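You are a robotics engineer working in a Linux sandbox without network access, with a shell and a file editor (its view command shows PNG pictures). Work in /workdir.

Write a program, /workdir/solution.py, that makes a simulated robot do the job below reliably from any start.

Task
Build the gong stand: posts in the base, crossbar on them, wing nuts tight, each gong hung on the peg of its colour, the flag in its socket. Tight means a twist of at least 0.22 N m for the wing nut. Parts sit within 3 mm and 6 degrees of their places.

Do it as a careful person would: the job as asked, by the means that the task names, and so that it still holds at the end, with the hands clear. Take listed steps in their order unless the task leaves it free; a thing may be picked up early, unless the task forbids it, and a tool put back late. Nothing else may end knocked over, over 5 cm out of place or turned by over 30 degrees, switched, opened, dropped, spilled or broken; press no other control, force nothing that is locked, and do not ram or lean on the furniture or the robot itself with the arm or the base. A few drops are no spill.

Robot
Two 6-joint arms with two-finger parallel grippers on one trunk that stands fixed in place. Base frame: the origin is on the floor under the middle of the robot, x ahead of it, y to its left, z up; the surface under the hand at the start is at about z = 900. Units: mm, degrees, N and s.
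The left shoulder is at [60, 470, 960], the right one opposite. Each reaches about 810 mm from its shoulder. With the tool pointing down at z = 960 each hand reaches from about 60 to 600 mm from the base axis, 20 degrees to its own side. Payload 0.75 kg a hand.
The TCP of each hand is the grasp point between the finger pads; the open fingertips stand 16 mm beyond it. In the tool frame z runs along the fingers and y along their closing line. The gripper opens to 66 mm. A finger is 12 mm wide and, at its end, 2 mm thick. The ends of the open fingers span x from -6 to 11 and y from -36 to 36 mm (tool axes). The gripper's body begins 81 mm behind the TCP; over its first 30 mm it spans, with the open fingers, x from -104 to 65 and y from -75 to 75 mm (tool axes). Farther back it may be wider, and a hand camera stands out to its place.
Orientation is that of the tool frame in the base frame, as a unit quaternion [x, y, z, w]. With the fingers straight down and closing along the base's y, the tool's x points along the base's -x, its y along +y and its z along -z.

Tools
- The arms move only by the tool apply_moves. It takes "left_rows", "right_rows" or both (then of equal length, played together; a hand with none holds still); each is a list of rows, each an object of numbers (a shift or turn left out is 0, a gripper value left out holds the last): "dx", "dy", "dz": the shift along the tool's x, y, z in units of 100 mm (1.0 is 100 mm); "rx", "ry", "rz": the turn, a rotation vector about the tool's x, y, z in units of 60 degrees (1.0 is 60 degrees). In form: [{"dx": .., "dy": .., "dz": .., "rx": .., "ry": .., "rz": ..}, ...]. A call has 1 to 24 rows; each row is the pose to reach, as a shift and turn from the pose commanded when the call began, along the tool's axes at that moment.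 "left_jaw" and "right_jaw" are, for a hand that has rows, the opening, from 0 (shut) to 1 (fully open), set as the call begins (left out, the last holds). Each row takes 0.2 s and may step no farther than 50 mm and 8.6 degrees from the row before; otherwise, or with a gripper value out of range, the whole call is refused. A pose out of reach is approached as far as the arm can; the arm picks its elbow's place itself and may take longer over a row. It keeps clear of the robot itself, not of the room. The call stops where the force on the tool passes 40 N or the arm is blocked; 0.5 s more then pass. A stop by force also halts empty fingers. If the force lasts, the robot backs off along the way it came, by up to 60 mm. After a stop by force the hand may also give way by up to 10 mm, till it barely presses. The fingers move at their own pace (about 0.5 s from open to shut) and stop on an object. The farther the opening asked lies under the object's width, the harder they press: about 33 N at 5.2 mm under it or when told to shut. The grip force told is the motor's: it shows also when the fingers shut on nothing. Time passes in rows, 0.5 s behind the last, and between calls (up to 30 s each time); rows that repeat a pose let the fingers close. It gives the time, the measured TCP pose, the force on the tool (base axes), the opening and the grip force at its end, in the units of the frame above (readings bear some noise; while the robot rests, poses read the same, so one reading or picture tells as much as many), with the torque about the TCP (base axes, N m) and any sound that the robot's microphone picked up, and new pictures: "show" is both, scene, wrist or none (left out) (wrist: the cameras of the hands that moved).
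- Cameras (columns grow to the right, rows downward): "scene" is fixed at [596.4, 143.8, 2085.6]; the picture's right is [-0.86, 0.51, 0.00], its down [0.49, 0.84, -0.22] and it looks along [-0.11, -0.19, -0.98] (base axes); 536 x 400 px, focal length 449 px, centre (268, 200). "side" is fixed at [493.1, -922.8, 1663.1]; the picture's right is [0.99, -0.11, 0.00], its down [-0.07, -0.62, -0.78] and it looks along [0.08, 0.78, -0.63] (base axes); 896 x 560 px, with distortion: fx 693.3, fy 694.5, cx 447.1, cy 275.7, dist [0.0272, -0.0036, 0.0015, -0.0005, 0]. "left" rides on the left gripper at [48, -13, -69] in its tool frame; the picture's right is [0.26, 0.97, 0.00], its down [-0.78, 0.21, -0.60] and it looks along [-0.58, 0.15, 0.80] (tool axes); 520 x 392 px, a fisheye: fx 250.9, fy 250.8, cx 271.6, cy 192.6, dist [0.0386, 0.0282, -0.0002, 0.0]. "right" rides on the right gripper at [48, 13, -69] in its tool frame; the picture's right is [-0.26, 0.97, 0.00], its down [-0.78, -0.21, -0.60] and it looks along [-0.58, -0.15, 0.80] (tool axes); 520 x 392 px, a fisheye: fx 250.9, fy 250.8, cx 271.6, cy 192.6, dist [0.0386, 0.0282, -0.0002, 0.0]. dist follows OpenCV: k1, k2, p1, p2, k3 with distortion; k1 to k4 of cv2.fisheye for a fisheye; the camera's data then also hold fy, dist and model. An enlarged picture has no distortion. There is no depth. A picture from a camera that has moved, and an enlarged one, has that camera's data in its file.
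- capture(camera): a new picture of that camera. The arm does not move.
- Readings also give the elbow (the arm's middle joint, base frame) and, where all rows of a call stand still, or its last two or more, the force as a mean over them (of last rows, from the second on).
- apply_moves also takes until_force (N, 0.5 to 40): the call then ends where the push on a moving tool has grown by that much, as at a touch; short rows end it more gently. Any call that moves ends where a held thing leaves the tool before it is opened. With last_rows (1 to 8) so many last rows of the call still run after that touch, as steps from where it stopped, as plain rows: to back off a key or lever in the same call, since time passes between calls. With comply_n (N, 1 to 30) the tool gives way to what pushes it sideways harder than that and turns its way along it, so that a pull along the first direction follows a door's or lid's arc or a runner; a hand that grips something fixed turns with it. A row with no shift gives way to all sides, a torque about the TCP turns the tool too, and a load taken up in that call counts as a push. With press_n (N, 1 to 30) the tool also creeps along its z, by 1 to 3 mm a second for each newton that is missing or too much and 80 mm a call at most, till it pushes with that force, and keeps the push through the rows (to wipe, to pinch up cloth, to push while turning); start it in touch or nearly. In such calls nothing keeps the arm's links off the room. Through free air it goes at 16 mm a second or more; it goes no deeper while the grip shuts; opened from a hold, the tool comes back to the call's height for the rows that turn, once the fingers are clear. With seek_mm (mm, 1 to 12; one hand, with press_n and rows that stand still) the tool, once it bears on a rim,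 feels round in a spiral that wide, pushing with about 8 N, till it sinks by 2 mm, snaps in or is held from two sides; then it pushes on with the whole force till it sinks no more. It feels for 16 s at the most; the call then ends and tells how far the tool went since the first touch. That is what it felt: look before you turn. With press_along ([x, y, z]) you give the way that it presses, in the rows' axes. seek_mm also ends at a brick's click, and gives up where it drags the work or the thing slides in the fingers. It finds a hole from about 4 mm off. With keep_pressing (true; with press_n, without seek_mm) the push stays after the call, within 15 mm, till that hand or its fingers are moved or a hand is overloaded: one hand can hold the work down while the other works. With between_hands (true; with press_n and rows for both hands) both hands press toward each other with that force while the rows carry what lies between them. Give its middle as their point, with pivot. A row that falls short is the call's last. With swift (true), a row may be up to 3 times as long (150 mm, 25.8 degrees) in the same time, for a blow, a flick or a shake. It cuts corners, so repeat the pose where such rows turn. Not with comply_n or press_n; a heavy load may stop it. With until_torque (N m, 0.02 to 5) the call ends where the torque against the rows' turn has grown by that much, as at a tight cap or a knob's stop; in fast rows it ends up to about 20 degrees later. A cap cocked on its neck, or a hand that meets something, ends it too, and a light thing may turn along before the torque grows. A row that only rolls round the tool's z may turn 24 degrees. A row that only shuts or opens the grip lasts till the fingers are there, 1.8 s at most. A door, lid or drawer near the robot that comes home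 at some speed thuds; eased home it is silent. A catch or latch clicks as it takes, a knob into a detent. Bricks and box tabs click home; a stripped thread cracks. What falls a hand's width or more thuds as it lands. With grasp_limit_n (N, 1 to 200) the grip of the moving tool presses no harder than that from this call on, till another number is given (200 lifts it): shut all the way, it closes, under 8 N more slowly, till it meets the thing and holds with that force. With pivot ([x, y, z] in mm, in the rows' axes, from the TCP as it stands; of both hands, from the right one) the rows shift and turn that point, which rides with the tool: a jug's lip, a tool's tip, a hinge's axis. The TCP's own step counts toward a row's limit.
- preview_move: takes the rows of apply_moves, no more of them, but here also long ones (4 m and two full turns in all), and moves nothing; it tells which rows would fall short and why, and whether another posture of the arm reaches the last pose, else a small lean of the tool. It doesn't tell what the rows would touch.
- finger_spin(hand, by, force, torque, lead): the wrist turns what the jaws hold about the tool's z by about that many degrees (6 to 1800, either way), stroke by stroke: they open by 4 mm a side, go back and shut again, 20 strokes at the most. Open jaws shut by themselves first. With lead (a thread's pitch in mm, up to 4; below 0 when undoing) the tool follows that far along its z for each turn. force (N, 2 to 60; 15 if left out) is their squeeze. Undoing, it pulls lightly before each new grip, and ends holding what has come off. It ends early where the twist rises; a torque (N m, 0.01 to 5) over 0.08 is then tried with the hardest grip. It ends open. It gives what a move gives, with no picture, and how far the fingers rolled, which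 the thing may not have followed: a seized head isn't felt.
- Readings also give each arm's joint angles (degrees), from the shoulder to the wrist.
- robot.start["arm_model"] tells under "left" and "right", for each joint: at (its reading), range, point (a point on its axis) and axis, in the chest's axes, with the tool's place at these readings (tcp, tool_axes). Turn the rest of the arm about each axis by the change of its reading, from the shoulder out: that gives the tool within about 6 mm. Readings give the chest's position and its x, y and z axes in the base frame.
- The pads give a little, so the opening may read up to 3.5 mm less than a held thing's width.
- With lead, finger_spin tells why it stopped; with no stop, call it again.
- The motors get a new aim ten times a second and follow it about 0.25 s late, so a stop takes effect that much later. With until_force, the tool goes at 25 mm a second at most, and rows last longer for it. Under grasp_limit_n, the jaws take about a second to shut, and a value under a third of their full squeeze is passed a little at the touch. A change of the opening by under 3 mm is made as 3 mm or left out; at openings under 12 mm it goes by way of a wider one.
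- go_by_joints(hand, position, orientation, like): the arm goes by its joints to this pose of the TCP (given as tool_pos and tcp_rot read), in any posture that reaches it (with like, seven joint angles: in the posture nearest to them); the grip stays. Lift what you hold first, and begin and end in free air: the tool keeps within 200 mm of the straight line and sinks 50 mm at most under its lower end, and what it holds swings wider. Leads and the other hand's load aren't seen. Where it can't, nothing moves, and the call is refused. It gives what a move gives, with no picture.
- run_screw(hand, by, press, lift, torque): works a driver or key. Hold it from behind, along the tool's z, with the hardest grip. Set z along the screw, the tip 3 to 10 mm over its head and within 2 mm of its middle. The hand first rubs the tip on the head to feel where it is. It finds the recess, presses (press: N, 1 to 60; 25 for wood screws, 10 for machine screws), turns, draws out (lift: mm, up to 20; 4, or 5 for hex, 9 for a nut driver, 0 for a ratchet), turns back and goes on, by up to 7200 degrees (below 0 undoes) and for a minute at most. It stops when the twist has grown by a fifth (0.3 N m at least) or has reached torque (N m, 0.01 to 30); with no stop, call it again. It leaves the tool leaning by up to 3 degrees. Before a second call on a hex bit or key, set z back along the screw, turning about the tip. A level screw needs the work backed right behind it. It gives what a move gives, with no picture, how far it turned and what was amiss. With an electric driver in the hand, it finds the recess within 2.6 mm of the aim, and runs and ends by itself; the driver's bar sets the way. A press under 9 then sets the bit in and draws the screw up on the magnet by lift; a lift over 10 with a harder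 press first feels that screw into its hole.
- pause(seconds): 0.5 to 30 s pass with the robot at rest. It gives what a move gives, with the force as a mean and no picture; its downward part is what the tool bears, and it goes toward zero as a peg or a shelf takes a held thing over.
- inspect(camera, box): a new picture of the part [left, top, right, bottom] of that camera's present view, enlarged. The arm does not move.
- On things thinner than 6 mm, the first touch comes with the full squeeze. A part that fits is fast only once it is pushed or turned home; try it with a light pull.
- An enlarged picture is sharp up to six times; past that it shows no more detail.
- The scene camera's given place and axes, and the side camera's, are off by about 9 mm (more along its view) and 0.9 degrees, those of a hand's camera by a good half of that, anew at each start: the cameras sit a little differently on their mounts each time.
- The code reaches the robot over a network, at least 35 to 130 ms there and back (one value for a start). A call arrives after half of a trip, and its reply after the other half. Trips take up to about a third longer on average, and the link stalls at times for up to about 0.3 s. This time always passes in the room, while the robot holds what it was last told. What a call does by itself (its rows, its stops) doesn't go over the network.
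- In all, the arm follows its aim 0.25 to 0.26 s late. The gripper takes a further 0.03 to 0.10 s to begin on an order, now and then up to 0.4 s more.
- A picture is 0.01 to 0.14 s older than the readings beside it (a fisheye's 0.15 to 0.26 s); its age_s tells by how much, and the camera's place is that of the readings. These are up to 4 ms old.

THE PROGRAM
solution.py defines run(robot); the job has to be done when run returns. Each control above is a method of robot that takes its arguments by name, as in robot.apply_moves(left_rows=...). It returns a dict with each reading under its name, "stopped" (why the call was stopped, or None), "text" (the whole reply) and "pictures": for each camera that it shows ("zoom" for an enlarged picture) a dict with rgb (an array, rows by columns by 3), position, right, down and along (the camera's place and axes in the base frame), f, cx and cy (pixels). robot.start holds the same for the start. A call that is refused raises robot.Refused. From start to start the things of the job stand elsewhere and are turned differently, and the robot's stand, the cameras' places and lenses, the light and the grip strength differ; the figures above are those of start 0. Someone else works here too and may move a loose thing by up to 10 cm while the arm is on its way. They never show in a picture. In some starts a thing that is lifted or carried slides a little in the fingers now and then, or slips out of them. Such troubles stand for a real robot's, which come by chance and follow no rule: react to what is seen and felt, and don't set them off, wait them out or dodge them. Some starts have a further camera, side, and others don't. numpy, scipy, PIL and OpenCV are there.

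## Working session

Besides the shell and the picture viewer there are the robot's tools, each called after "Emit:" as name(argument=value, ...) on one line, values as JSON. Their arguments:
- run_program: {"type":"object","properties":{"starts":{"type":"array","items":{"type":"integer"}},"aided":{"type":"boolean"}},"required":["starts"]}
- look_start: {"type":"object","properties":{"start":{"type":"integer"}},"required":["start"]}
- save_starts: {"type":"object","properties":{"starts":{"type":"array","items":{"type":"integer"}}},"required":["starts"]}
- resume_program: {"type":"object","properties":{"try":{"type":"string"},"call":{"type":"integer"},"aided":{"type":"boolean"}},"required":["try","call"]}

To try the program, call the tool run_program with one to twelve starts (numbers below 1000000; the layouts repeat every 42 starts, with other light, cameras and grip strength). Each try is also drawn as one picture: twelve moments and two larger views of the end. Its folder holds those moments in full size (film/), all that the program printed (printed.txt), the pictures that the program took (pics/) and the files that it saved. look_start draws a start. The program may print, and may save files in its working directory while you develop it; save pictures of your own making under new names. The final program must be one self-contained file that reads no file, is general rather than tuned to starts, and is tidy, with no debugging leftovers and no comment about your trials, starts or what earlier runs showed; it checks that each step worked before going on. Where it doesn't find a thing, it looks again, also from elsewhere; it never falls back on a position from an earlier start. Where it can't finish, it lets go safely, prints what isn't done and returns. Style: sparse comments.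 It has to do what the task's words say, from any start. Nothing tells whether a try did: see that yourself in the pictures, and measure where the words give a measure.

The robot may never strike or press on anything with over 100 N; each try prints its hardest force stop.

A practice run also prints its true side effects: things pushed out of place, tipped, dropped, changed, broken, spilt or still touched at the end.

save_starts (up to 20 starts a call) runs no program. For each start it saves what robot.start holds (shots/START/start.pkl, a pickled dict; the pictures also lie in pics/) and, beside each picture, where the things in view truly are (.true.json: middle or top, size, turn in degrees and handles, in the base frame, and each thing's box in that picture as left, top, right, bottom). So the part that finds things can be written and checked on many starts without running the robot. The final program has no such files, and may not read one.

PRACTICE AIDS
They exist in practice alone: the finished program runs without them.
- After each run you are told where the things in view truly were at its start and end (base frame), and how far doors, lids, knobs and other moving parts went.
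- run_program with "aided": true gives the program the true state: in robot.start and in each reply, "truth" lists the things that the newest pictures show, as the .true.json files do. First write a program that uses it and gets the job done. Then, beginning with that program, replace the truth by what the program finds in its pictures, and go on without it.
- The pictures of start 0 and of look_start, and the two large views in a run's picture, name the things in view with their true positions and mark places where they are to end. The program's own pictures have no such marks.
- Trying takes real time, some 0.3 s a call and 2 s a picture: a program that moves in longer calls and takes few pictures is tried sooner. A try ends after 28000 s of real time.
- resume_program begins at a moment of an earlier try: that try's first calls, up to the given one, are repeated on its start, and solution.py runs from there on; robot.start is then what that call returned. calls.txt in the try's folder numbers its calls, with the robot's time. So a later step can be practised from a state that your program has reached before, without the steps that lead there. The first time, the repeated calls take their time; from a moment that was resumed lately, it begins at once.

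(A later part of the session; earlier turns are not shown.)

```bash
cd /workdir; cat src/s70_join* src/s75_nuts*
```

```text
# ---------------------------------------------------------------- putting a held thing into its seat

def headroom(thing):
    return 15 + thing.kind.size / 15


class Seat:
    """The place of a held thing. It goes in against the way out, and at the entry each tip meets its target's rim."""

    def __init__(self, hold, goal, out, entry, tips, parent, sinks=0.0, within=4.0):
        self.arm, self.thing, self.world = hold.arm, hold.arm.held, hold.arm.world
        self.goal, self.way, self.entry = goal, goal()[:3, :3].T @ out, entry
        self.targets, self.tips = list(tips), np.array(list(tips.values()), float)
        self.eyes, self.posture, self.tried = [], hold.q, []
        self.thing.place = Place(parent, inv(parent.W) @ shifted(goal(), -sinks * Z), self.tips, within)

    @property
    def out(self):
        return self.goal()[:3, :3] @ self.way

    @property
    def mouths(self):
        return at(self.goal(), self.tips) + self.entry * self.out

    def tool(self, height, aside=0.0):
        return shifted(self.goal(), height * self.out + aside) @ inv(self.thing.W) @ self.arm.W

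    def misses(self):
        return at(self.thing.W, self.tips) - at(self.goal(), self.tips)

    def height(self):
        return (self.misses() @ self.out).max()

    def doubts(self):
        return [self.world.beliefs.doubt(self.thing, target, mouth, self.out)
                for target, mouth in zip(self.targets, self.mouths)]

    def watch(self):
        """Brings the other hand's camera to a side from which it adds the most."""
        arm, helper = self.arm, self.world.other(self.arm)
        mouth = min(self.mouths, key=lambda p: norm(p - helper.stand[:3, 3]))
        blind = max(self.doubts(), key=COST)[1] if self.tried else unit(arm.camera.W[:3, 3] - mouth)
        later = [self.tool(self.entry), self.tool(0), backed(self.tool(0), 50)]
        keep_off = [b for W in later for b in arm.boxes(arm.nearest(W, arm.q), arm.width + PLAY)]
        keep_off += placed_boxes(self.thing.kind.boxes, self.goal())

        def cost_of(ways, _):
            stale = sum(np.maximum(ways @ way - .9, 0) for way in self.tried)
            return 8 * (ways @ blind) ** 2 + 12 * (ways @ self.out - .3) ** 2 + 40 * stale

        self.eyes = [arm.name] + ["scene"] * (len(self.tips) > 1)
        try:
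            go(helper, vantage(helper, mouth + box_points(*3 * [(-12, 0, 12)]), (150, 340), cost_of, keep_off))
            self.eyes.append(helper.name)
            self.tried.append(unit(helper.camera.W[:3, 3] - mouth))
        except NoWay:
            park(helper)
            self.eyes = [arm.name, "scene"]

    def look(self, size=24):
        world = self.world
        for target, mouth, tip in zip(self.targets, self.mouths, self.tips):
            points = np.r_[mouth + box_points(*3 * [(-size, size)]), [at(self.thing.W, tip)]]
            things = [world.bar] * (world.bar.mounted and target in world.posts) + [target, self.thing]
            seen = [world.look(eye, things, points, 3)[-2:] for eye in self.eyes]
            for thing, verdicts in zip((target, self.thing), zip(*seen)):
                if False in verdicts and True not in verdicts and not world.sight(thing, self.eyes):
                    raise Slipped(self.arm) if thing is self.arm.held else Lost(thing)

    def hover(self, height, within=.5, aside=0.0):
        low = self.entry + 2 - (self.misses() @ self.out).min()
        if height > self.entry and low > 4:
            self.arm.line(shifted(self.arm.W, (low + 2) * self.out), 6, touching=True)
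        W = self.tool(height, aside)
        self.arm.line(W, 8)
        self.arm.settle(W, within, at(inv(self.arm.W) @ self.thing.W, self.tips.mean(0)), self.out)

    def feel_round(self, height, radius):
        side = frame(self.out, (1, 1, 1))[:, 0]
        ring = [self.tool(height, radius * rot(self.out, a) @ side) for a in range(0, 361, 45)]
        self.arm.play(self.arm.path_through(ring + 2 * [self.tool(height)]), touching=True)

    def touched(self):
        self.world.jostle()
        self.thing.loosen((.3, .05, .3, .5, 1, .5), self.arm.W @ pose((4.5, 0, 10)))
        self.look()

    def enter(self, depth=9):
        """Lines up at the rim by sight and goes in; where it bears on the rim, it feels round."""
        arm = self.arm
        go(arm, arm.nearest(self.tool(self.entry + headroom(self.thing)), self.posture))
        check_held(arm)
        self.watch()
        self.look()
        self.hover(self.entry + 6, 1.5)
        self.look()
        for attempt in range(6):
            if attempt == 3 or attempt < 2 and max(self.doubts(), key=COST)[0] > 1.1:
                self.hover(self.entry + 6, 1.5)
                self.watch()
                self.look()
            self.hover(self.entry + 2.5)
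            arm.line(self.tool(self.entry - depth), 5, touching=True)
            if attempt:
                self.feel_round(self.entry - depth, 1 + attempt * .7)
            self.touched()
            if self.height() < self.entry - 3.5:
                return
        self.hover(self.entry + headroom(self.thing), 3)
        raise Trouble("the %s doesn't go in" % self.thing.name)

    def push_home(self):
        for attempt in range(3):
            for height in (0, -3, -7, -12):
                if self.height() > .6 or not height:
                    self.arm.line(self.tool(height), 6, touching=True)
            if attempt:
                self.feel_round(-8, 2 * attempt)
            self.touched()
            if self.height() < 2:
                self.arm.ease()
                return
        self.arm.line(self.tool(self.entry + 15), 6, touching=True)
        raise Trouble("the %s sticks" % self.thing.name)

    def probe(self):
        """Makes sure by feel that the seat bears the thing."""
        self.arm.line(self.tool(-7), 5, touching=True)
        if self.height() < -3.5:
            self.arm.line(self.tool(self.entry + 20), 6, touching=True)
            self.world.base.loosen((5, 5, 0, 0, 0, 1))
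            self.arm.tool.loosen((3, 3, 3, .5, .5, .5))
            raise Lost(self.targets[0])
        self.arm.ease()

    def release(self, sigmas):
        """Lets go, and checks that the thing stays in its place."""
        thing = self.thing
        let_go(self.arm)
        thing.attach(thing.place.parent)
        self.world.jostle()
        thing.loosen(sigmas, thing.W @ pose(self.tips.mean(0)))
        self.look(45)
        thing.mounted = thing.in_place()
        if not thing.mounted:
            raise Lost(thing)


def fetch(world, thing, target, places, out, entry, tip=(0, 0, 0), suits=lambda W: 0, **how):
    """Takes a thing to one of its places on the target; gives the seat."""
    goals = [target.W @ place for place in places]
    hold = bring(world, thing, goals, (entry + headroom(thing)) * out, 35 * (out if thing.parent is target else Z), suits)
    place = next(place for place, goal in zip(places, goals) if goal is hold.W)
    return Seat(hold, lambda: target.W @ place, out, entry, {target: tip}, target, **how)


def turned(point, step):
    return [pose(point, rot(Z, a)) for a in range(0, 360, step)]


def set_post(world, post, x):
    seat = fetch(world, post, world.base, turned((x, 0, 8), 90), Z, 26)
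    seat.enter()
    seat.push_home()
    seat.release((.5, .5, 1, 1, 1, 1))


def lay_bar(world):
    def goal():
        a, b = (at(post.W, SHOULDER * Z) for post in world.posts)
        across = np.cross(Z, b - a)
        return pose((a + b) / 2, frame(np.cross(b - a, across), across))

    hold = bring(world, world.bar, [goal()], (26 + headroom(world.bar)) * Z, 30 * Z)
    seat = Seat(hold, goal, Z, 26, {post: (x, 0, 0) for post, x in zip(world.posts, (-SPAN, SPAN))}, world.base)
    seat.enter()
    seat.push_home()
    seat.release((.5, .5, 1, 1, 1, 1))


def start_nut(world, nut, post):
    seat = fetch(world, nut, post, turned(132 * Z, 15), Z, 6, sinks=3, within=5.5)
    seat.enter(8)
    seat.probe()
    seat.release((.3, .3, 1, 1, 1, 3))


def hang_gong(world, colour):
    bar, gong, hole = world.bar, world.gongs[colour], GONG_WIDTH[colour] + 16
    seat = fetch(world, gong, bar, turned((world.pegs[colour], -25, 7 - hole), 180), -bar.W[:3, 1], 12, hole * Z, sinks=3.2)
    seat.enter(12)
    seat.hover(0, .7, -3.2 * Z)
    seat.release((.5, 1, .5, 3, 3, 5))


def set_flag(world):
    bar = world.bar
    seat = fetch(world, world.flag, bar, turned(14 * Z, 30), Z, 13.5,
                 suits=lambda W: 60 * (angle(W[:3, 0], bar.W[:3, 0]) > 10))
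    seat.enter()
    seat.push_home()
    seat.release((.5, .5, 1, 2, 2, 3))
# ---------------------------------------------------------------- tightening the wing nuts

SEATED = SHOULDER + 14
FORK = 19
TIGHT = .38


def fork_pose(arm, centre, yaw, tilt):
    """The fingertips on both sides of a point, with the tool leaning toward the shoulder."""
    outward = unit((centre - arm.stand[:3, 3]) * (1, 1, 0))
    R = rot(np.cross(outward, Z), tilt) @ frame(-Z, rot(Z, yaw) @ X)
    return pose(centre - R @ (4, 0, 16), R)


def least_tilt(arm, centre):
    tilts = np.arange(0, 46, 3)
    poses = np.array([fork_pose(arm, centre, 0, tilt) @ pose((4, 0, 0)) for tilt in tilts])
    spare = arm.chain.solve(inv(arm.foot.W) @ poses)[1]
    return float(np.interp(12, spare, tilts))


def draw_near(arm, post):
    """Slides one end of the stand toward the arm, till the hand can stand nearly upright over its nut."""
    world, base = arm.world, arm.world.base
    far = next(other for other in world.posts if other is not post).W[:3, 3]
    stud = at(post.W, (SEATED + 12) * Z)
    boxes = world.fixed_boxes([thing for thing in world.things if thing.rides_on(base)])[1:]
    need = min(base.kind.cloud.gaps(base.W, boxes)[0] - 1, 5)
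    options = []
    for turn, slide in itertools.product(range(-20, 21, 2), range(-30, 31, 10)):
        d = np.r_[slide * base.W[:3, 0], 0, 0, turn]
        way = [twist(share * d, far) for share in np.linspace(.2, 1, 5)]
        cost = 10 * max(least_tilt(arm, at(way[-1], stud)) - 11, 0) + 2 * abs(turn) + abs(slide)
        if base.kind.cloud.gaps([move @ base.W for move in way], boxes).min() > need:
            options.append((cost, way))
    way = min(options, key=lambda option: option[0])[1]
    shift = at(way[-1], stud) - stud
    if norm(shift) < 8:
        return
    grips = [grip for grip in post.kind.grips if at(grip.T, (4.5, 0, 9))[2] < 70]
    found = holds(arm, [post.W], shift, grips, world.fixed_boxes([post]), PLAY)
    if not found:
        raise Trouble("no grip to draw the stand near")
    reach_for(min(found, key=lambda h: h.cost + at(h.grip.T, (4.5, 0, 9))[2] / 3), post)
    start = arm.W
    arm.play(arm.path_through([between(start, way[-1] @ start, t) for t in eased(12)]), touching=True)
    arm.set_jaw(arm.width + PLAY)
    moved = untwist(arm.W @ inv(start), stud)
    base.T = twist(moved * (1, 1, 0, 0, 0, 1), stud) @ base.T
    base.loosen((3, 3, 0, 0, 0, 3), pose(stud))
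    arm.line(backed(arm.W, 45))
    world.jostle()
    if not world.sight(base, ("scene", arm.name)):
        raise Lost(base)
    world.look("scene", [world.bar])
    world.look(arm.name, [base, post])


def turn_fork(arm, fork, span):
    """One stroke; gives how far it went, and whether it ended because the nut bears."""
    start, back = arm.W, 0.0
    for _ in range(8):
        path = arm.path_through([fork(a) for a in np.linspace(back, span, int((span - back) / 7) + 3)[1:]])
        stopped = arm.play(path, touching=True, until_torque=.15)
        back = (yaw_of(start[:3, 1]) - yaw_of(arm.W[:3, 1]) + 5) % 360 - 5 if stopped else span
        if stopped:
            back += 4
            arm.line(fork(back), touching=True)
        if arm.wrench[5] > .14 or back > span - 5 or norm(arm.wrench[:3]) > 14:
            break
    return back, arm.wrench[5] > .14


def pull_tight(arm, centre):
    """Pinches the boss as well and turns on about the stud in small steps; gives the turn and the twist that it met."""
    start, turn = shifted(arm.W, -2 * Z), 0
    arm.line(start, touching=True)
    arm.set_jaw(0)
    while arm.wrench[5] < TIGHT and turn < 48 and arm.q[5] < arm.chain.high[5] - 7 and arm.width < FORK + 3:
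        turn += 3
        arm.line(twist(np.r_[0, 0, 0, 0, 0, -turn], centre) @ start, touching=True)
    return turn, arm.wrench[5]


def tighten(world, nut, post):
    """Runs a nut down by its wings, the fingers standing beside its boss like a fork, till the twist is reached."""
    arm = min(world.arms, key=lambda arm: norm(post.centre - arm.stand[:3, 3]))
    for _ in range(2):
        if least_tilt(arm, at(post.W, (SEATED + 12) * Z)) > 14:
            draw_near(arm, post)

    def fork(back, up=0.0):
        centre = at(nut.W, 7 * Z) + up * Z
        return fork_pose(arm, centre, yaw - back, least_tilt(arm, centre + 5 * Z))

    def first_posture(up):
        centre, wings = at(nut.W, 7 * Z) + up * Z, yaw_of(nut.W[:3, 0])
        options = [(q, a) for a in (wings + 80, wings + 260)
                   for q in arm.solve(fork_pose(arm, centre, a, least_tilt(arm, centre + 5 * Z)))[0]
                   if abs(q[3]) < 90 and q[5] > arm.chain.low[5] + 6]
        return min(options, key=lambda option: option[0][5])

    def see():
        near = at(nut.W, box_points((-25, 25), (-25, 25), (-40, 25)))
        if False in world.look(arm.name, [post, world.bar], near, 3):
            world.base.loosen((2, 2, 0, 0, 0, 3), nut.W)
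            if not world.sight(world.base, ("scene",)):
                raise Lost(world.base)
            world.look(arm.name, [post, world.bar], near, 3)
        if not world.sight(nut, (arm.name,)):
            raise Lost(nut)

    arm.set_jaw(50)
    q, yaw = first_posture(35)
    go(arm, q)
    see()
    for _ in range(20):
        q, yaw = first_posture(6)
        arm.play(joint_path(arm.q, q, 4 + int(np.abs(q - arm.q).max() / 22)), swift=True)
        see()
        arm.line(fork(0))
        arm.settle(fork(0), 1.2, tries=4)
        arm.set_jaw(FORK)
        back, bears = turn_fork(arm, fork, arm.chain.high[5] - 12 - arm.q[5])
        more, torque = pull_tight(arm, nut.W[:3, 3]) if bears else (0, 0)
        turn = max(back + more + (yaw_of(nut.W[:3, 0]) + 45 - yaw + 90) % 180 - 90, 0)
        arm.line(shifted(arm.W, 2 * Z), touching=True, jaw=42)
        nut.T = nut.T @ pose((0, 0, -turn / 360), rot(Z, -turn))
        nut.loosen((.3, .3, .2, .7, .7, 12))
        world.jostle()
        arm.line(fork(back + more - 10, 35 if torque > TIGHT else 6), jaw=50)
        if torque > TIGHT:
            see()
            if at(inv(world.bar.W), nut.W[:3, 3])[2] > SEATED - SHOULDER + 2.5:
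                raise Trouble("a wing nut binds before it is down")
            world.tight.append(nut)
            return
    raise Trouble("a wing nut doesn't come tight")
```

```bash
cd /workdir; cat src/s50_scene* src/s35_world*
```

```text
# ---------------------------------------------------------------- the robot's room and its cameras

def solid_shape(boxes):
    s = Shape()
    for T, half in boxes:
        s.solid(at(T, box_points(*zip(-half, half))))
    return s


HAND_SHAPE, FOREARM_SHAPE = solid_shape(HAND), solid_shape(FOREARM)
OWN_HAND_SHAPE = solid_shape(HAND[:4])


class World:
    def __init__(self, robot):
        self.robot, self.beliefs = robot, Beliefs()
        self.left, self.right = self.arms = Arm(self, "left"), Arm(self, "right")
        self.whole = {name: View(picture) for name, picture in robot.start["pictures"].items()}
        self.cameras = {"scene": Frame(self.beliefs, self.whole["scene"].told, (7, 7, 12, .6, .6, .6)),
                        "left": self.left.camera, "right": self.right.camera}
        self.table, self.clutter, self.things, self.rim, self.pegs, self.tight = 900.0, [], [], None, {}, []
        self.first, post, nut = None, post_kind(), nut_kind()
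        self.base, self.bar, self.flag = (self.add(*row) for row in (
            ("base", base_kind()), ("crossbar", bar_kind()), ("flag", flag_kind())))
        self.gong_holder = self.add("gong holder", holder_kind(180, 130, 16))
        self.post_holder = self.add("post holder", holder_kind(150, 45, 24))
        self.posts, self.nuts = [self.add("post", post) for _ in "ab"], [self.add("wing nut", nut) for _ in "ab"]
        self.gongs = {colour: self.add(colour + " gong", gong_kind(colour)) for colour in COLOURS}

    def add(self, name, kind):
        self.things.append(Thing(self.beliefs, name, kind))
        return self.things[-1]

    def other(self, arm):
        return self.right if arm is self.left else self.left

    def act(self, control, **arguments):
        try:
            reply = getattr(self.robot, control)(**arguments)
        except self.robot.Refused as why:
            raise Trouble("%s was refused: %s" % (control, why))
        for arm in self.arms:
            arm.take_readings(reply)
        return reply

    def lay(self, thing):
        """Takes in that a thing rests level on what is under it, unless it looks otherwise or may be propped up."""
        W, centre, loose = thing.W, thing.centre, bool(thing.kind.grips)
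        props = self.props([other for other in self.things if other.rides_on(thing)]) if loose else []
        floor = max([self.table] + [T[2, 3] + half[2] for T, half in props if T[2, 3] < centre[2]
                                    and (np.abs(at(inv(T), centre)) < half)[:2].all()])
        rest = max(thing.kind.rests, key=lambda T: T[2, :3] @ W[2, :3])
        spot = flat_pose(*centre[:2], floor, yaw_of(W[:3, 0]))
        if thing.kind.cloud.gaps(shifted(spot @ rest, 2 * Z), props)[0] < 1.5:
            return False
        sigmas = (99, 99, .5, 3, 14, 99) if thing.kind.rolls else (99, 99, .1, .05, .05, 99)
        return self.beliefs.tell(Marker(thing, inv(rest)), None, spot, sigmas, 25 if loose else np.inf)

    def landing(self, high, low, short):
        """The point so much short of where a line down to the bench first meets something known."""
        line = np.linspace(high, low, 100)
        met = np.any([box_distance(at(inv(T), line), half) < 0 for T, half in self.props()], 0)
        return line[met.argmax() if met.any() else -1] + short * unit(high - low)

    def cluttered(self, spot):
        return any(box_distance(at(inv(T), spot), half) < 1 for T, half in self.clutter)

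    def trim_clutter(self):
        """Drops the boxes that only stand for what tall ones hid from the camera; tells whether there were any."""
        eye, tall, kept = self.cameras["scene"].W[:3, 3], [b for b in self.clutter if b[1][2] > 60], []
        for T, half in self.clutter:
            corners = at(T, box_points(*zip(-half[:2], half[:2]), [0]))
            rays = corners[:, None] + np.linspace(0, .16, 30)[:, None] * (eye - corners)[:, None]
            hidden = [(box_distance(at(inv(B), rays), size) < 6).any(1) for B, size in tall]
            if half[2] > 60 or not np.any(hidden, 0).all():
                kept.append((T, half))
        trimmed, self.clutter = len(kept) < len(self.clutter), kept
        return trimmed

    def inland(self, points):
        """How far points lie within the part of the bench that is worked on."""
        return -(points[..., :2] @ self.rim[:, :2].T + self.rim[:, 2]).max(-1)

    def peril(self, points):
        """How far beyond that part a thing might get if it fell from these points."""
        return (points[..., 2] - self.table) / 4 - self.inland(points)

    def jostle(self):
        """After a touch the stand may have shifted, and what isn't tight yet may have wobbled."""
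        self.base.loosen((.4, .4, 0, 0, 0, .15))
        play = .2 if len(self.tight) == 2 else 1
        for post in self.posts:
            if post.mounted:
                post.loosen(play * np.array([.1, .1, .1, .5, .3, .3]))
        if self.bar.mounted:
            self.bar.loosen(play * np.array([.7, 1.2, .2, 1.5, .1, .3]))
            for post, x in zip(self.posts, (-SPAN, SPAN)):
                self.beliefs.tell(Marker(self.bar, pose((x, 0, 0))), post,
                                  pose(at(post.W, SHOULDER * Z), self.bar.W[:3, :3]), (.6, .6, 1, 99, 99, 99))

    def props(self, without=()):
        """The arms' feet and all things that are in no hand."""
        boxes = [box((-90, 90), (-90, 90), (-100, 50), arm.stand) for arm in self.arms]
        for thing in self.things:
            if (thing.found or thing.mounted) and thing not in without and all(thing is not arm.held for arm in self.arms):
                boxes += thing.boxes
        return boxes

    def fixed_boxes(self, without=()):
        return [box((-500, 1500), (-1500, 1500), (self.table - 500, self.table))] + self.clutter + self.props(without)

    def obstacles(self, arm):
        """What an arm has to keep off: the things, and the other arm."""
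        other = self.other(arm)
        return self.fixed_boxes() + (other.held.boxes if other.held not in (None, arm.held) else []), other.boxes()

    def screens(self, camera, without=()):
        """All that may hide something from a camera."""
        placed = [(thing.kind.shape, thing.W) for thing in self.things if thing.found and thing not in without]
        for arm in self.arms:
            tool, forearm = arm.poses(arm.q)
            if arm.tool not in without:
                placed += fingers_at(tool, arm.width)
            placed += [(OWN_HAND_SHAPE, tool)] if camera == arm.name else [(HAND_SHAPE, tool), (FOREARM_SHAPE, forearm)]
        return placed

    def blank(self, camera):
        """The camera's whole view as it stands now, to project with."""
        view = copy.copy(self.whole[camera])
        view.T = self.cameras[camera].W
        return view

    def picture(self, camera, points=None, margin=10.0):
        """A new picture, enlarged round the points; None where they are out of sight."""
        view = self.blank(camera)
        if points is None:
            return View(self.robot.capture(camera=camera)["pictures"][camera], view.T)
        uv = view.pixels(points)
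        seen = view.inside(uv) & ((points - view.T[:3, 3]) @ view.T[:3, 2] > 20)
        if not seen.any():
            return None
        size = np.array([view.width, view.height])
        shape = np.ones(2) if view.dist is not None else size / size[0]
        half = (np.ptp(uv[seen], axis=0) / 2 + margin * view.scale(points[seen].mean(0))) / shape
        if view.dist is not None and half.max() > 150:
            return self.picture(camera)
        half = np.clip(half.max(), size[0] / 12, (size / shape).min() / 2 - 1) * shape
        middle = np.clip((uv[seen].min(0) + uv[seen].max(0)) / 2, half, size - half - 1)
        reply = self.robot.inspect(camera=camera, box=np.r_[middle - half, middle + half].round(1).tolist())
        return View(reply["pictures"]["zoom"], view.T)

    def observe(self, view, camera, thing, *fellows, slack=(1.0, 1.0), least=.45):
        """Fits a thing in a picture and learns from it: True, False where it isn't there, None if out of sight."""
        eye, hand = self.cameras[camera], next((arm for arm in self.arms if arm.tool is thing), None)
        view.T, others = eye.W, self.screens(camera, (thing, *fellows))
        placed = fingers_at(hand.W, hand.width) if hand else [(t.kind.shape, t.W) for t in (thing, *fellows)]
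        line = Outline(view, placed, others, 0 * Z)
        shown, extra = line.weight.sum(), np.repeat(slack, 3)
        if shown < 16:
            return None
        pivot = line.points.mean(0)
        spread = 1.5 * self.beliefs.spread(thing, eye, pivot) + np.diag(extra ** 2)
        # Gleams and threads drown the outline in a very close picture; few edges, or edges far off, may be chance.
        for view in dict.fromkeys((view, view.shrunk(int(view.scale(pivot) / 2.25)))):
            fit = Fit(view, placed, spread, pivot, others)
            self.note(view, camera, thing, placed, others, fit)
            if shown > 12 + 3 * slack[0] and fit.quality > least + 1.5 / shown + .005 * fit.d @ fit.prior @ fit.d:
                break
        else:
            return False if shown > 24 else None
        rows, values = fit.measurement(view)
        noise = np.eye(len(rows)) + bool(fellows) * (rows * extra ** 2) @ rows.T
        if not self.beliefs.learn(thing, eye, pivot, rows, values, noise, 25):
            thing.loosen(6 * [.3] if hand else 1.5 * extra, pose(pivot))
            for arm in self.arms:
                if eye.rides_on(arm.tool) != thing.rides_on(arm.tool):
                    arm.tool.loosen(extra * np.repeat((1.5, .4), 3))
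            return self.beliefs.learn(thing, eye, pivot, rows, values, noise, 40)
        return True

    def note(self, *_):
        pass

    def look(self, camera, things, points=None, margin=10.0, slacks=((1, 1), (3, 3))):
        """Observes things in one new picture, searching wider for those that aren't found at once."""
        if points is None:
            points = np.vstack([at(thing.W, thing.kind.points) for thing in things])
        view = self.picture(camera, points, margin)
        verdicts = dict.fromkeys(things, view and False)
        for slack, thing in itertools.product(slacks, things):
            if verdicts[thing] is False:
                verdicts[thing] = self.observe(view, camera, thing, slack=slack)
        return list(verdicts.values())

    def sight(self, thing, cameras):
        """Whether one of the cameras finds a thing near where it is believed."""
        return any([self.look(camera, [thing], margin=16, slacks=((1, 1), (3, 4), (6, 8)))[0] for camera in cameras])

    def report(self, *_):
        pass
# ---------------------------------------------------------------- what is known of the world

def carry(T, pivot):
    """Turns a twist in T's own axes into one in the world's axes about the pivot."""
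    R = T[:3, :3]
    return np.block([[R, np.radians(skew(T[:3, 3] - pivot) @ R)], [0 * R, R]])


class Beliefs:
    """A Kalman filter over the errors of all frames: cameras, arms and things."""

    def __init__(self):
        self.frames, self.cov = [], np.zeros((0, 0))

    def saved(self):
        return self.cov.copy(), [dict(vars(frame_)) for frame_ in self.frames]

    def restore(self, saved):
        self.cov = saved[0].copy()
        for frame_, state in zip(self.frames, saved[1]):
            vars(frame_).update(state)

    def effect(self, a, b, pivot):
        return a.effect(pivot) - (b.effect(pivot) if b else 0)

    def spread(self, a, b, pivot):
        H = self.effect(a, b, pivot)
        return H @ self.cov @ H.T

    def doubt(self, a, b, pivot, ignore=0 * Z):
        """The largest spread of a point of a against b, and its way; one way may be left out."""
        across = np.eye(3) - np.outer(ignore, ignore)
        sizes, axes = np.linalg.eigh(across @ self.spread(a, b, pivot)[:3, :3] @ across)
        return float(np.sqrt(sizes[-1])), axes[:, -1]

    def learn(self, a, b, pivot, rows, values, noise, gate=np.inf):
        """Takes in that rows times a's twist against b equals the values, unless that is too much of a surprise."""
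        H = rows @ self.effect(a, b, pivot)
        link = self.cov @ H.T
        weigh = np.linalg.inv(H @ link + noise)
        if values @ weigh @ values > gate:
            return False
        self.cov = self.cov - link @ weigh @ link.T
        self.cov = (self.cov + self.cov.T) / 2
        errors = link @ weigh @ values
        for frame_ in self.frames:
            frame_.nudge(errors[frame_.slot])
        return True

    def tell(self, a, b, W, sigmas, gate=np.inf):
        """Takes in that a lies at W against b, to within sigmas along and about W's axes."""
        rows = np.linalg.inv(carry(W, W[:3, 3]))
        return self.learn(a, b, W[:3, 3], rows, rows @ untwist(W @ inv(a.W), W[:3, 3]), np.diag(np.square(sigmas)), gate)


class Frame:
    def __init__(self, beliefs, T, sigmas, parent=None):
        self.beliefs, self.T, self.parent = beliefs, T, parent
        self.slot = slice(len(beliefs.cov), len(beliefs.cov) + 6)
        beliefs.cov = np.pad(beliefs.cov, (0, 6))
        beliefs.cov[self.slot, self.slot] = np.diag(np.square(sigmas))
        beliefs.frames.append(self)

    @property
    def W(self):
        return self.parent.W @ self.T if self.parent else self.T

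    def own_effect(self, pivot):
        return carry(self.W, pivot)

    def effect(self, pivot):
        H = self.parent.effect(pivot) if self.parent else np.zeros((6, len(self.beliefs.cov)))
        H[:, self.slot] += self.own_effect(pivot)
        return H

    def nudge(self, d):
        self.T = self.T @ twist(d, 0 * Z)

    def fade(self, keep):
        self.beliefs.cov[self.slot] *= keep
        self.beliefs.cov[:, self.slot] *= keep

    def loosen(self, sigmas, about=None):
        """Adds doubt along and about the axes of a world pose, or the frame's own."""
        about = self.W if about is None else about
        A = np.linalg.solve(carry(self.W, about[:3, 3]), carry(about, about[:3, 3]))
        self.beliefs.cov[self.slot, self.slot] += (A * np.square(sigmas)) @ A.T

    def attach(self, parent):
        W, A = self.W, np.eye(len(self.beliefs.cov))
        A[self.slot] = np.linalg.solve(carry(W, W[:3, 3]), self.beliefs.effect(self, parent, W[:3, 3]))
        self.beliefs.cov = A @ self.beliefs.cov @ A.T
        self.parent, self.T = parent, inv(parent.W) @ W if parent else W

    def put(self, W, sigmas, parent=None, about=None):
        self.parent, self.T = parent, inv(parent.W) @ W if parent else W
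        self.fade(0)
        self.loosen(sigmas, about)

    def rides_on(self, other):
        return self is other or (self.parent is not None and self.parent.rides_on(other))


class Marker:
    """A pose that is fixed on a frame."""

    def __init__(self, on, T):
        self.W, self.effect = on.W @ T, on.effect


class Joints(Frame):
    """The pose that the joint readings give, with the errors of their zeros."""

    def __init__(self, beliefs, chain, parent):
        super().__init__(beliefs, np.eye(4), (1, 1, 1, 2.5, 2.5, 2.5), parent)
        self.chain, self.read, self.offset = chain, np.zeros(6), np.zeros(6)

    def own_effect(self, pivot):
        return carry(self.W, pivot) @ self.chain.jacobian(self.read + self.offset)

    def nudge(self, d):
        self.offset = self.offset + d
        self.T = self.chain.tool(self.read + self.offset)
```

View /workdir/pics/m.png

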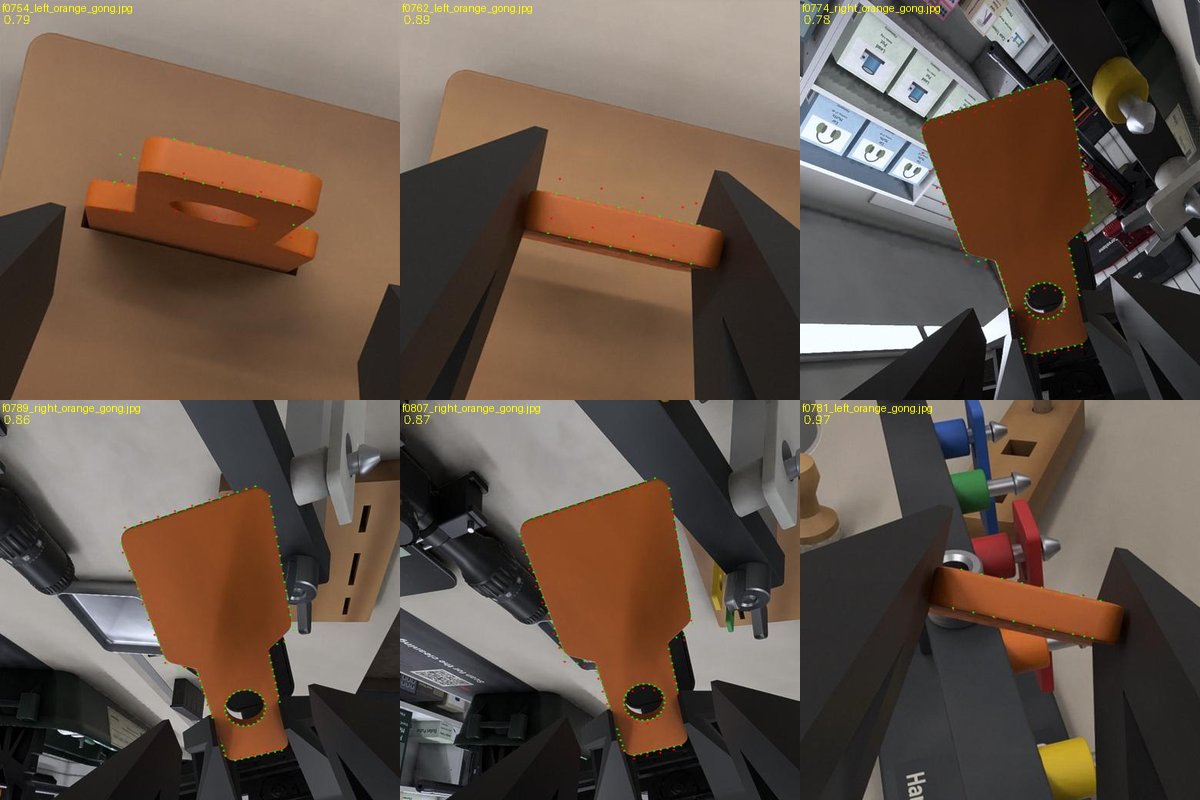

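```bash
cd /workdir; cat src/s40_arm* src/s45_kinds*
```

```text
# ---------------------------------------------------------------- moving an arm

DOWN = np.diag([-1.0, 1, -1])
OPEN = 66
STRAIGHT = 9
BERTH = 15
SWEEP = np.array([1, 1, .8, .4, .4, .3])
# Degrees that each joint gives way: per metre of lever to elbow, wrist and tool, per litre of load, and by friction
SAG = np.array([(0, 1, 0, 0, 0, 0), (0, 1.1, 1.1, 0, 0, 0), (0, .8, .85, 2.1, 1.5, 0)])
LOAD_SAG = np.array([0, 7.5, 8, 24, 13, 0])
FRICTION = np.array([(.25, .14, .19, .1, .07, .18), (0, .45, .28, .15, .3, 0)])


def eased(count):
    t = np.arange(1, count + 1) / count
    return t * t * (3 - 2 * t)


def joint_path(a, b, count):
    return a + eased(count)[:, None] * (b - a)


def legs(a, b):
    """The stretches of the way between two postures; the wrist passes through its straight in one of its own."""
    corners, bend = [a, b], np.sign(b[4]) * np.eye(6)[4]
    if abs(a[4]) < STRAIGHT:
        corners.insert(1, a + bend * (14 - a @ bend))
    elif a[4] * b[4] < 0:
        middle = a + (b - a) * a[4] / (a[4] - b[4])
        corners[1:1] = middle - 14 * bend, middle + 14 * bend
    return list(zip(corners, corners[1:]))


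def cheapest_way(tolls, free, tests=250):
    """The nodes from the first to the second; only the edges of the cheapest way so far are tested."""
    passed = set()
    for _ in range(tests):
        total, towards = dijkstra(tolls, indices=1, return_predecessors=True)
        if np.isinf(total[0]):
            break
        way = [0]
        while way[-1] != 1:
            way.append(towards[way[-1]])
        edges = sorted((edge for edge in zip(way, way[1:]) if edge not in passed), key=min)
        if not edges:
            return way
        if free(*edges[0]):
            passed.add(edges[0])
        else:
            tolls[edges[0]] = tolls[edges[0][::-1]] = np.inf
    return None


class Arm:
    def __init__(self, world, name):
        start, beliefs = world.robot.start, world.beliefs
        self.world, self.name, self.side = world, name, 1 if name == "left" else -1
        self.chain = Chain(start["arm_model"][name])
        chest = pose(start["chest position"], Rotation.from_matrix(np.transpose(start["chest axes"])).as_matrix())
        self.stand = chest @ pose(self.chain.shoulder)
        self.foot = Frame(beliefs, self.stand, (6, 6, 3, .6, .6, .6))
        self.joints = Joints(beliefs, self.chain, self.foot)
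        self.tool = Frame(beliefs, np.eye(4), 6 * [.1], self.joints)
        mount = inv(tool_reading(start, name)) @ View(start["pictures"][name]).told
        self.camera = Frame(beliefs, mount, (5, 5, 6, .4, .4, .4), self.tool)
        self.take_readings(start)
        self.aim, self.way, self.bias = self.q, np.zeros(6), np.zeros(6)
        self.held = self.grip = None

    @property
    def q(self):
        return self.joints.read

    @property
    def W(self):
        return self.tool.W

    def take_readings(self, reply):
        chain, name = self.chain, self.name
        angles = np.array(reply[name + "_joint angles"])[chain.USED] * chain.sign + chain.zero
        q = chain.nearest(inv(self.stand) @ tool_reading(reply, name), angles)
        change = np.abs(q - self.q).sum()
        keep = np.exp(-change / 150)
        self.tool.T = twist(keep * untwist(self.tool.T, 0 * Z), 0 * Z)
        self.tool.fade(keep)
        self.joints.read = q
        self.joints.nudge(0)
        self.tool.loosen(np.sqrt(1.003 + .04 * min(change, 3) - keep ** 2) * np.array([.4, .4, .4, .15, .15, .15]))
        self.reply, self.width = reply, reply[name + "_width"]
        self.wrench = np.r_[reply[name + "_wrist_force"], reply[name + "_wrist_torque"]]

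    def solve(self, W):
        """Joint readings in both wrist postures for true tool poses, and how well the arm is placed there."""
        both, spare = self.chain.solve(inv(self.foot.W) @ W @ inv(self.tool.T))
        both = both - self.joints.offset
        room = np.minimum(both - self.chain.low, self.chain.high - both).min(-1)
        return both, np.minimum.reduce(np.broadcast_arrays(
            room - 4, np.abs(both[..., 4]) - 14, spare[..., None] - 7, self.fold_gap(both)))

    def nearest(self, W, like):
        offset = self.joints.offset
        return self.chain.nearest(inv(self.foot.W) @ W @ inv(self.tool.T), like + offset) - offset

    def fold_gap(self, q):
        """The gap between the hand's outer parts and its own forearm."""
        back = -(turns(2, -q[..., 5]) @ turns(1, -q[..., 4]))[..., 2]
        parts = np.array([(-85, 0, 85), (0, 62, 110), (0, -62, 110)])
        along = np.maximum(back @ parts.T, 0)
        return (np.sqrt((parts ** 2).sum(1) - along ** 2) - (62, 50, 50)).min(-1)

    def poses(self, q):
        """True poses of the tool and of the forearm."""
        elbow, _, axes, T = self.chain.links(q + self.joints.offset)
        forearm = T.copy()
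        forearm[..., :3, :3], forearm[..., :3, 3] = axes, elbow
        return self.foot.W @ T @ self.tool.T, self.foot.W @ forearm

    def boxes(self, q=None, width=None):
        """The room that the other arm has to leave to this one."""
        tool, forearm = self.poses(self.q if q is None else q)
        boxes = placed_boxes(hand_boxes(self.width if width is None else width), tool) + placed_boxes(FOREARM, forearm)
        return [(T, half + BERTH) for T, half in boxes]

    def load(self):
        """The room that the held thing needs in case it has slid, and where it sits on the tool."""
        if not self.held:
            return None
        points, inside = self.held.kind.points, inv(self.W) @ self.held.W
        return Cloud(points, .1 * np.maximum(np.linalg.norm(at(inside, points), axis=1) - 30, 0)), inside

    def gaps(self, q, boxes, width, load=None):
        tool, forearm = self.poses(q)
        gaps = np.minimum(hand_cloud(round(width)).gaps(tool, boxes), FOREARM_CLOUD.gaps(forearm, boxes))
        return gaps if load is None else np.minimum(gaps, load[0].gaps(tool @ load[1], boxes))

    def lag(self, q, way):
        """How far the aim has to lie from the joints, against their sag and friction."""
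        (axes, points), (elbow, wrist, _, T) = self.chain.axes(q), self.chain.links(q)
        levers = np.array([(np.cross(p - points, -Z) * axes).sum(1) / 1000 for p in (elbow, wrist, T[:3, 3])])
        sag = (levers * SAG).sum(0) + levers[2] * LOAD_SAG * (self.held.kind.volume if self.held else 0)
        return way * (FRICTION[0] + FRICTION[1] * np.abs(sag)) - sag + self.bias

    def send(self, aims, jaw=None, **how):
        """Plays rows to these joint aims; tells why it stopped, if it did."""
        if jaw is not None:
            how[self.name + "_jaw"] = float(np.clip(jaw / OPEN, 0, 1))
        todo, stride = list(aims), 3 if how.get("swift") else 1
        while todo:
            rows, origin, last = [], inv(self.chain.tool(self.aim)), np.eye(4)
            while todo and len(rows) < 24:
                T = origin @ self.chain.tool(todo[0])
                step = inv(last) @ T
                if norm(step[:3, 3]) > 48 * stride or norm(rotvec(step[:3, :3])) > 8.3 * stride:
                    todo.insert(0, (self.aim + todo[0]) / 2)
                    continue
                values = np.r_[T[:3, 3] / 100, rotvec(T[:3, :3]) / 60]
                rows.append(dict(zip(("dx", "dy", "dz", "rx", "ry", "rz"), values.tolist())))
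                self.aim, last = todo.pop(0), T
            stopped = self.review(self.world.act("apply_moves", **{self.name + "_rows": rows}, **how))
            if stopped:
                return stopped
        return None

    def review(self, reply):
        """After a move that ended early, the aim is where the arm is; gives the reason."""
        stopped = reply["stopped"] or np.abs(self.aim - self.q).max() > 9 and "it fell short"
        if stopped:
            self.bias = np.zeros(6)
            self.aim = self.q + self.lag(self.q, 0)
        for arm in self.world.arms:
            if arm.held and arm.width < max(arm.grip.width - 4, arm.grip.width / 3):
                raise Slipped(arm)
        return stopped

    def play(self, path, touching=False, **how):
        """Follows joint readings, one a row. In free air it learns from what it misses by."""
        aims, last = [], self.q
        for q in path:
            self.way, last = np.clip(self.way + (q - last) / .15, -1, 1), q
            aims.append(q + self.lag(q, self.way))
        stopped = self.send(aims, **how)
        miss = path[-1] - self.q
        if not touching and not stopped:
            if np.abs(miss).max() < 2.5:
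                self.bias = np.clip(self.bias + .5 * miss, -1.2, 1.2)
            elif norm(self.wrench[:3]) < 7:
                self.aim = self.q + self.lag(self.q, self.way)
        return stopped

    def path_through(self, poses, like=None):
        path = [self.q if like is None else like]
        for W in poses:
            path.append(self.nearest(W, path[-1]))
        path = np.array(path)
        if ((path[1:] < self.chain.low + 1).any() or (path[1:] > self.chain.high - 1).any()
                or path[1:, 2].min() < 9 or np.abs(np.diff(path, axis=0)).max() > 30):
            raise NoWay("the way is out of the %s arm's reach" % self.name)
        return path[1:]

    def line(self, W, step=12.0, start=None, **how):
        start = self.W if start is None else start
        d = untwist(W @ inv(start), start[:3, 3])
        count = int(max(norm(d[:3]) / step, 2.5 * norm(d[3:]) / step)) + 2
        return self.play(self.path_through([between(start, W, t) for t in eased(count)]), **how)

    def settle(self, W, within=.6, point=(0, 0, 0), loose=None, tries=8):
        """Corrects till a point of the tool is where the pose puts it; along the loose way less is asked."""
        for _ in range(tries):
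            miss = at(W, point) - at(self.W, point)
            if loose is not None:
                miss -= .7 * loose * (miss @ loose)
            if norm(miss) < within and norm(rotvec(W[:3, :3] @ self.W[:3, :3].T)) < .8:
                return True
            self.line(W)
        return False

    def ease(self):
        """Stops pressing, without backing off."""
        self.way = np.zeros(6)
        self.play([self.q] * 2, touching=True)

    def set_jaw(self, opening, **how):
        self.send([self.aim] * 4, opening, **how)

    def by_ways(self, ends, spread, count):
        """Postures near the two ends of a way and between them."""
        tools, vias = self.poses(ends)[0], []
        for k in range(count):
            share = RNG.choice([0, .5, 1, RNG.random()])
            via = ends[0] + share * (ends[1] - ends[0])
            if k % 2:
                W = backed(between(*tools, share), RNG.uniform(0, 90) * RNG.integers(2))
                via = self.nearest(shifted(W, spread * RNG.uniform((-30, -30, 0), (30, 30, 90))), via)
            else:
                via += spread * RNG.random() * 2 * (RNG.normal(size=6) * (10, 7, 9, 12, 12, 12) - (0, 10, 4, 0, 0, 0))
            vias.append(via)
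        vias = np.clip(vias, np.maximum(self.chain.low + 5, (-120, -60, 20, -180, -180, -180)), self.chain.high - 5)
        return vias[np.abs(vias[:, 4]) > 15]

    def tolls(self, postures):
        """What the way between each two postures costs; a load should stay low and well over the bench."""
        a, b = postures[:, None], postures[None]
        tolls = np.abs(a - b) @ SWEEP + 12
        if self.held:
            q = a + (b - a) * np.linspace(.1, .9, 5)[:, None, None, None]
            spots = self.poses(q)[0][..., :3, :] @ np.r_[at(inv(self.W), self.held.centre), 1]
            tolls *= 1 + 4 * np.logaddexp(0, self.world.peril(spots) / 15).mean(0)
        return tolls

    def route(self, goal):
        """Joint postures to pass through: the cheapest free way over by-ways that spread ever wider."""
        ends, load = np.array([self.q, goal]), self.load()
        groups = self.world.obstacles(self)
        tight = [self.gaps(ends, boxes, self.width, load) for boxes in groups]

        def free(a, b, widen):
            path = np.vstack([np.linspace(p, q, int(np.abs(q - p) @ SWEEP / 1.8) + 3)[1:] for p, q in legs(a, b)])
            more = widen * np.abs(path[:, None] - ends) @ (6, 6, 5, 2, 2, 1) - 1.5
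            return (self.poses(path)[0][:, 0, 3].min() > min(170, self.W[0, 3] - 5) and self.fold_gap(path).min() > -4
                    and all((self.gaps(path[k::4], boxes, self.width, load) > np.minimum(gaps + more[k::4], 12).min(1)).all()
                            for k in (1, 3, 0, 2) for boxes, gaps in zip(groups, tight)))

        if self.gaps(goal, groups[1], self.width)[0] < -2 - BERTH:
            raise NoWay("the other arm is in the %s arm's way" % self.name)
        if not load and free(*ends, .12):
            return [goal]
        for spread, widen in ((1, .12), (1.5, .08), (2, .05), (2, .03), (3, .02)):
            vias = self.by_ways(ends, spread, 130)
            postures = np.r_[ends, vias[self.gaps(vias, sum(groups, []), self.width, load) > 10][:70]]
            way = cheapest_way(self.tolls(postures), lambda i, k: free(postures[i], postures[k], widen))
            if way:
                return list(postures[way[1:]])
        raise NoWay("no free way for the %s arm" % self.name)

    def travel(self, goal):
        """Rows can't tell the wrist's two postures apart, so the arm changes between them by its joints."""
        def follow():
            stopped = path and self.play(path)
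            if stopped:
                raise NoWay("the %s arm was held up: %s" % (self.name, stopped))
            path.clear()

        corners, path = [self.q] + self.route(goal), []
        for a, b in itertools.chain(*map(legs, corners, corners[1:])):
            if a[4] * np.sign(b[4]) < STRAIGHT:
                follow()
                self.go_by_joints(b)
            else:
                size = np.abs(b - a)
                path += list(joint_path(a, b, int(max(size[:3].sum() * 1.3, size[3:].sum() * .9) / (5 if self.held else 7)) + 3))
        follow()

    def go_by_joints(self, q):
        aim = q + self.lag(q, 0)
        T = self.stand @ self.chain.tool(aim)
        reply = self.world.act("go_by_joints", hand=self.name, position=T[:3, 3].tolist(),
                               orientation=Rotation.from_matrix(T[:3, :3]).as_quat().tolist(),
                               like=np.insert((aim - self.chain.zero) * self.chain.sign, 2, 0).tolist())
        self.aim = aim
        stopped = self.review(reply)
        if stopped:
            raise NoWay("the %s arm was held up: %s" % (self.name, stopped))
# ---------------------------------------------------------------- kinds of things and their grips

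Grip = collections.namedtuple("Grip", "T width cost yields skims", defaults=(0.0, 5.0, False))
PLAY = 12


def grips_about(point, closing, ahead, width, leans, cost=0.0, depth=11.0, yields=5.0):
    """Tool poses that pinch a point, from the way ahead leaned about the closing line."""
    grips = []
    for lean, flip in itertools.product(leans, (1, -1)):
        R = frame(rot(closing, lean) @ ahead, flip * closing)
        grips.append(Grip(pose(point - R @ (4.5, 0, depth), R), width, cost, yields))
    return grips


def skimming_grips(point, closing, down, width, beyond, cost):
    """Grips for a thing that lies flat: the fingertips go only so far beyond the point."""
    grips = []
    for lean in range(-45, 46, 15):
        corner = np.abs(rot(Z, lean)[0]) @ (2, 4.9, 0)
        grips += grips_about(point + (beyond - corner) * down, closing, down, width, [lean], cost + abs(lean) / 5, 14)
    return [grip._replace(skims=True) for grip in grips]


class Kind:
    """Its looks, its room, its grips and the ways it can rest, each as a turn about its x axis."""

    def __init__(self, shape, boxes, grips=(), rests=(0,), paint="odd", rolls=False, colours=("white",)):
        self.shape, self.boxes, self.paint, self.rolls, self.colours = shape, boxes, paint, rolls, colours
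        self.points = skin(boxes, 6 if max(half.max() for _, half in boxes) < 80 else 10)
        self.cloud = Cloud(self.points, 0)
        self.centre = (self.points.min(0) + self.points.max(0)) / 2
        self.grips = [g for g in grips if hand_cloud(round(g.width + 6)).gaps(g.T, boxes)[0] > 0
                      and hand_cloud(round(g.width + PLAY)).gaps(backed(g.T, 52), boxes)[0] > 13]
        self.size, self.volume = norm(np.ptp(self.points, axis=0)), sum(8e-6 * half.prod() for _, half in boxes)
        turned = [pose(-R @ self.centre, R) for R in turns(0, np.array(rests))]
        self.rests = [shifted(T, -Z * at(T, self.points)[:, 2].min()) for T in turned]

    def apart(self, points, W):
        """How far points lie outside the thing in a pose."""
        return np.min([box_distance(at(inv(W @ T), points), half) for T, half in self.boxes], 0).max()


def post_kind():
    grips = []
    for closing in (X, Y):
        for z, cost in ((45, 4), (65, 0), (85, 1), (102, 3)):
            grips += grips_about(z * Z, closing, -Z, 16, range(-135, 136, 15), cost, 9)
        for z, side in itertools.product((65, 90), (1, -1)):
            grips += skimming_grips(z * Z, closing, side * np.cross(Z, closing), 16, 6.5, 10)
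    return Kind(post_shape(), [box((-8, 8), (-8, 8), (0, 112)), box((-3, 3), (-3, 3), (112, 138))], grips,
                (90, 0))


def bar_kind():
    boxes, grips = [box((-150, 150), (-9, 9), (0, 14)), box((-8, 8), (-8, 8), (14, 27.5))], []
    for x in PEGS:
        boxes += [box((x - 6.5, x + 6.5), (-20, -9), (.5, 13.5)), box((x - 4, x + 4), (-35, -20), (3, 11))]
    for x in (8, -33.5, 47):
        grips += grips_about(np.array([x, 0, 7.5]), Y, -Z, 18, range(-40, 41, 10), abs(x) / 4, 12.5)
        grips += grips_about(np.array([x, 0, 5.8]), Y, -Z, 18, range(-20, 21, 10), abs(x) / 4 - 8, 12.5)
    for x in (-33.5, 19, 47):
        for ahead in (Y, -Y):
            grips += grips_about(np.array([x, 0, 7]), Z, ahead, 14, range(-45, 46, 15), abs(x) / 8, 10)
    return Kind(bar_shape(), boxes, grips, (0, -90))


def nut_kind():
    boxes = [box((-8.5, 8.5), (-8.5, 8.5), (0, 12)), box((-17.5, 17.5), (-2, 2), (6, 22.5))]
    grips = [grip for roll, depth in itertools.product((0, -12, 12, -24, 24), (10, 13)) for grip in
             grips_about(18 * Z, rot(Z, roll) @ X, -Z, 35, range(-150, 151, 15), abs(roll) + 4 * (depth - 10), depth)]
    for ahead, roll, skew_ in itertools.product((Y, -Y), (0, -18, 18), (0, -18, 18)):
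        R, cost = rot(X, roll) @ rot(Y, skew_), 30 + abs(roll) + abs(skew_)
        grips += grips_about(11.5 * Z, R @ Z, R @ ahead, 23 + abs(skew_) / 3, range(-45, 46, 15), cost, 13.5, 19)
    for roll in (0, -20, 20):
        grips += grips_about(7 * Z, rot(Z, roll) @ Y, -Z, 17, range(-135, 136, 15), 12 + abs(roll), 12)
    grips += skimming_grips(18 * Z, X, rot(X, 60) @ Z, 35, 2.8, 20)
    return Kind(nut_shape(), boxes, grips, (90, 0, 180, 120), rolls=True)


def gong_kind(colour):
    w = GONG_WIDTH[colour]
    top = w + 33
    boxes = [box((-w / 2, w / 2), (-2, 2), (0, w)), box((-10, 10), (-2, 2), (w, top))]
    across = [*range(-135, -44, 15), *range(45, 136, 15)]
    grips = (grips_about((top - 7) * Z, X, -Z, 20, range(-90, 91, 15), 0)
             + grips_about((w + 8) * Z, X, -Z, 20, across, 1)
             + grips_about((top - 12) * Z, X, -Z, 20, across, 30, 15)
             + grips_about(w / 2 * Z, X, -Z, w, across, 1))
    for down in (Y, -Y):
        grips += skimming_grips(.6 * w * Z, X, down, w, 1.1, 40) + skimming_grips((w + 9) * Z, X, down, 20, 1.1, 43)
    for z, cost in ((w / 2, 40), (w + 3, 43), (top - 6, 43)):
        grips += grips_about(z * Z, Y, -Z, 4, range(0, 360, 15), cost, 11, 3)
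    return Kind(gong_shape(colour), boxes, grips, (90,), colours=(colour,))


def flag_kind():
    boxes = [box((-6, 6), (-6, 6), (0, 44)), box((-2, 2), (-2, 2), (44, 75)), box((2, 20), (-1, 1), (50, 75)),
             box((20, 36), (-1, 1), (56, 68))]
    grips = []
    for turn in range(0, 180, 15):
        grips += grips_about(32 * Z, rot(Z, turn) @ X, -Z, 12, range(-105, 106, 15))
    for turn in (-9, 0, 9, 171, 180, 189):
        grips += skimming_grips(30 * Z, rot(Z, turn) @ X, rot(Z, turn) @ Y, 12, 4, 10)
    return Kind(flag_shape(), boxes, grips, (90, -90), rolls=True, colours=("white", "red"))


def base_kind():
    boxes = [box((-150, 150), (-40, 40), (0, 8))] + [box((x - 14, x + 14), (-14, 14), (8, 34)) for x in (-SPAN, SPAN)]
    return Kind(base_shape(), boxes, paint="dark")


def holder_kind(sx, sy, sz):
    return Kind(holder_shape(sx, sy, sz), [box((-sx / 2, sx / 2), (-sy / 2, sy / 2), (0, sz))], paint="wood")


Place = collections.namedtuple("Place", "parent T tips within")


class Thing(Frame):
    def __init__(self, beliefs, name, kind):
        super().__init__(beliefs, pose(R=rot(Z, -90)), 6 * [0])
        self.name, self.kind, self.found, self.mounted = name, kind, False, False
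        self.home = self.place = None

    @property
    def centre(self):
        return at(self.W, self.kind.centre)

    @property
    def boxes(self):
        return placed_boxes(self.kind.boxes, self.W)

    def in_place(self):
        parent, T, tips, within = self.place
        return np.linalg.norm(at(self.W, tips) - at(parent.W @ T, tips), axis=1).max() < within
```

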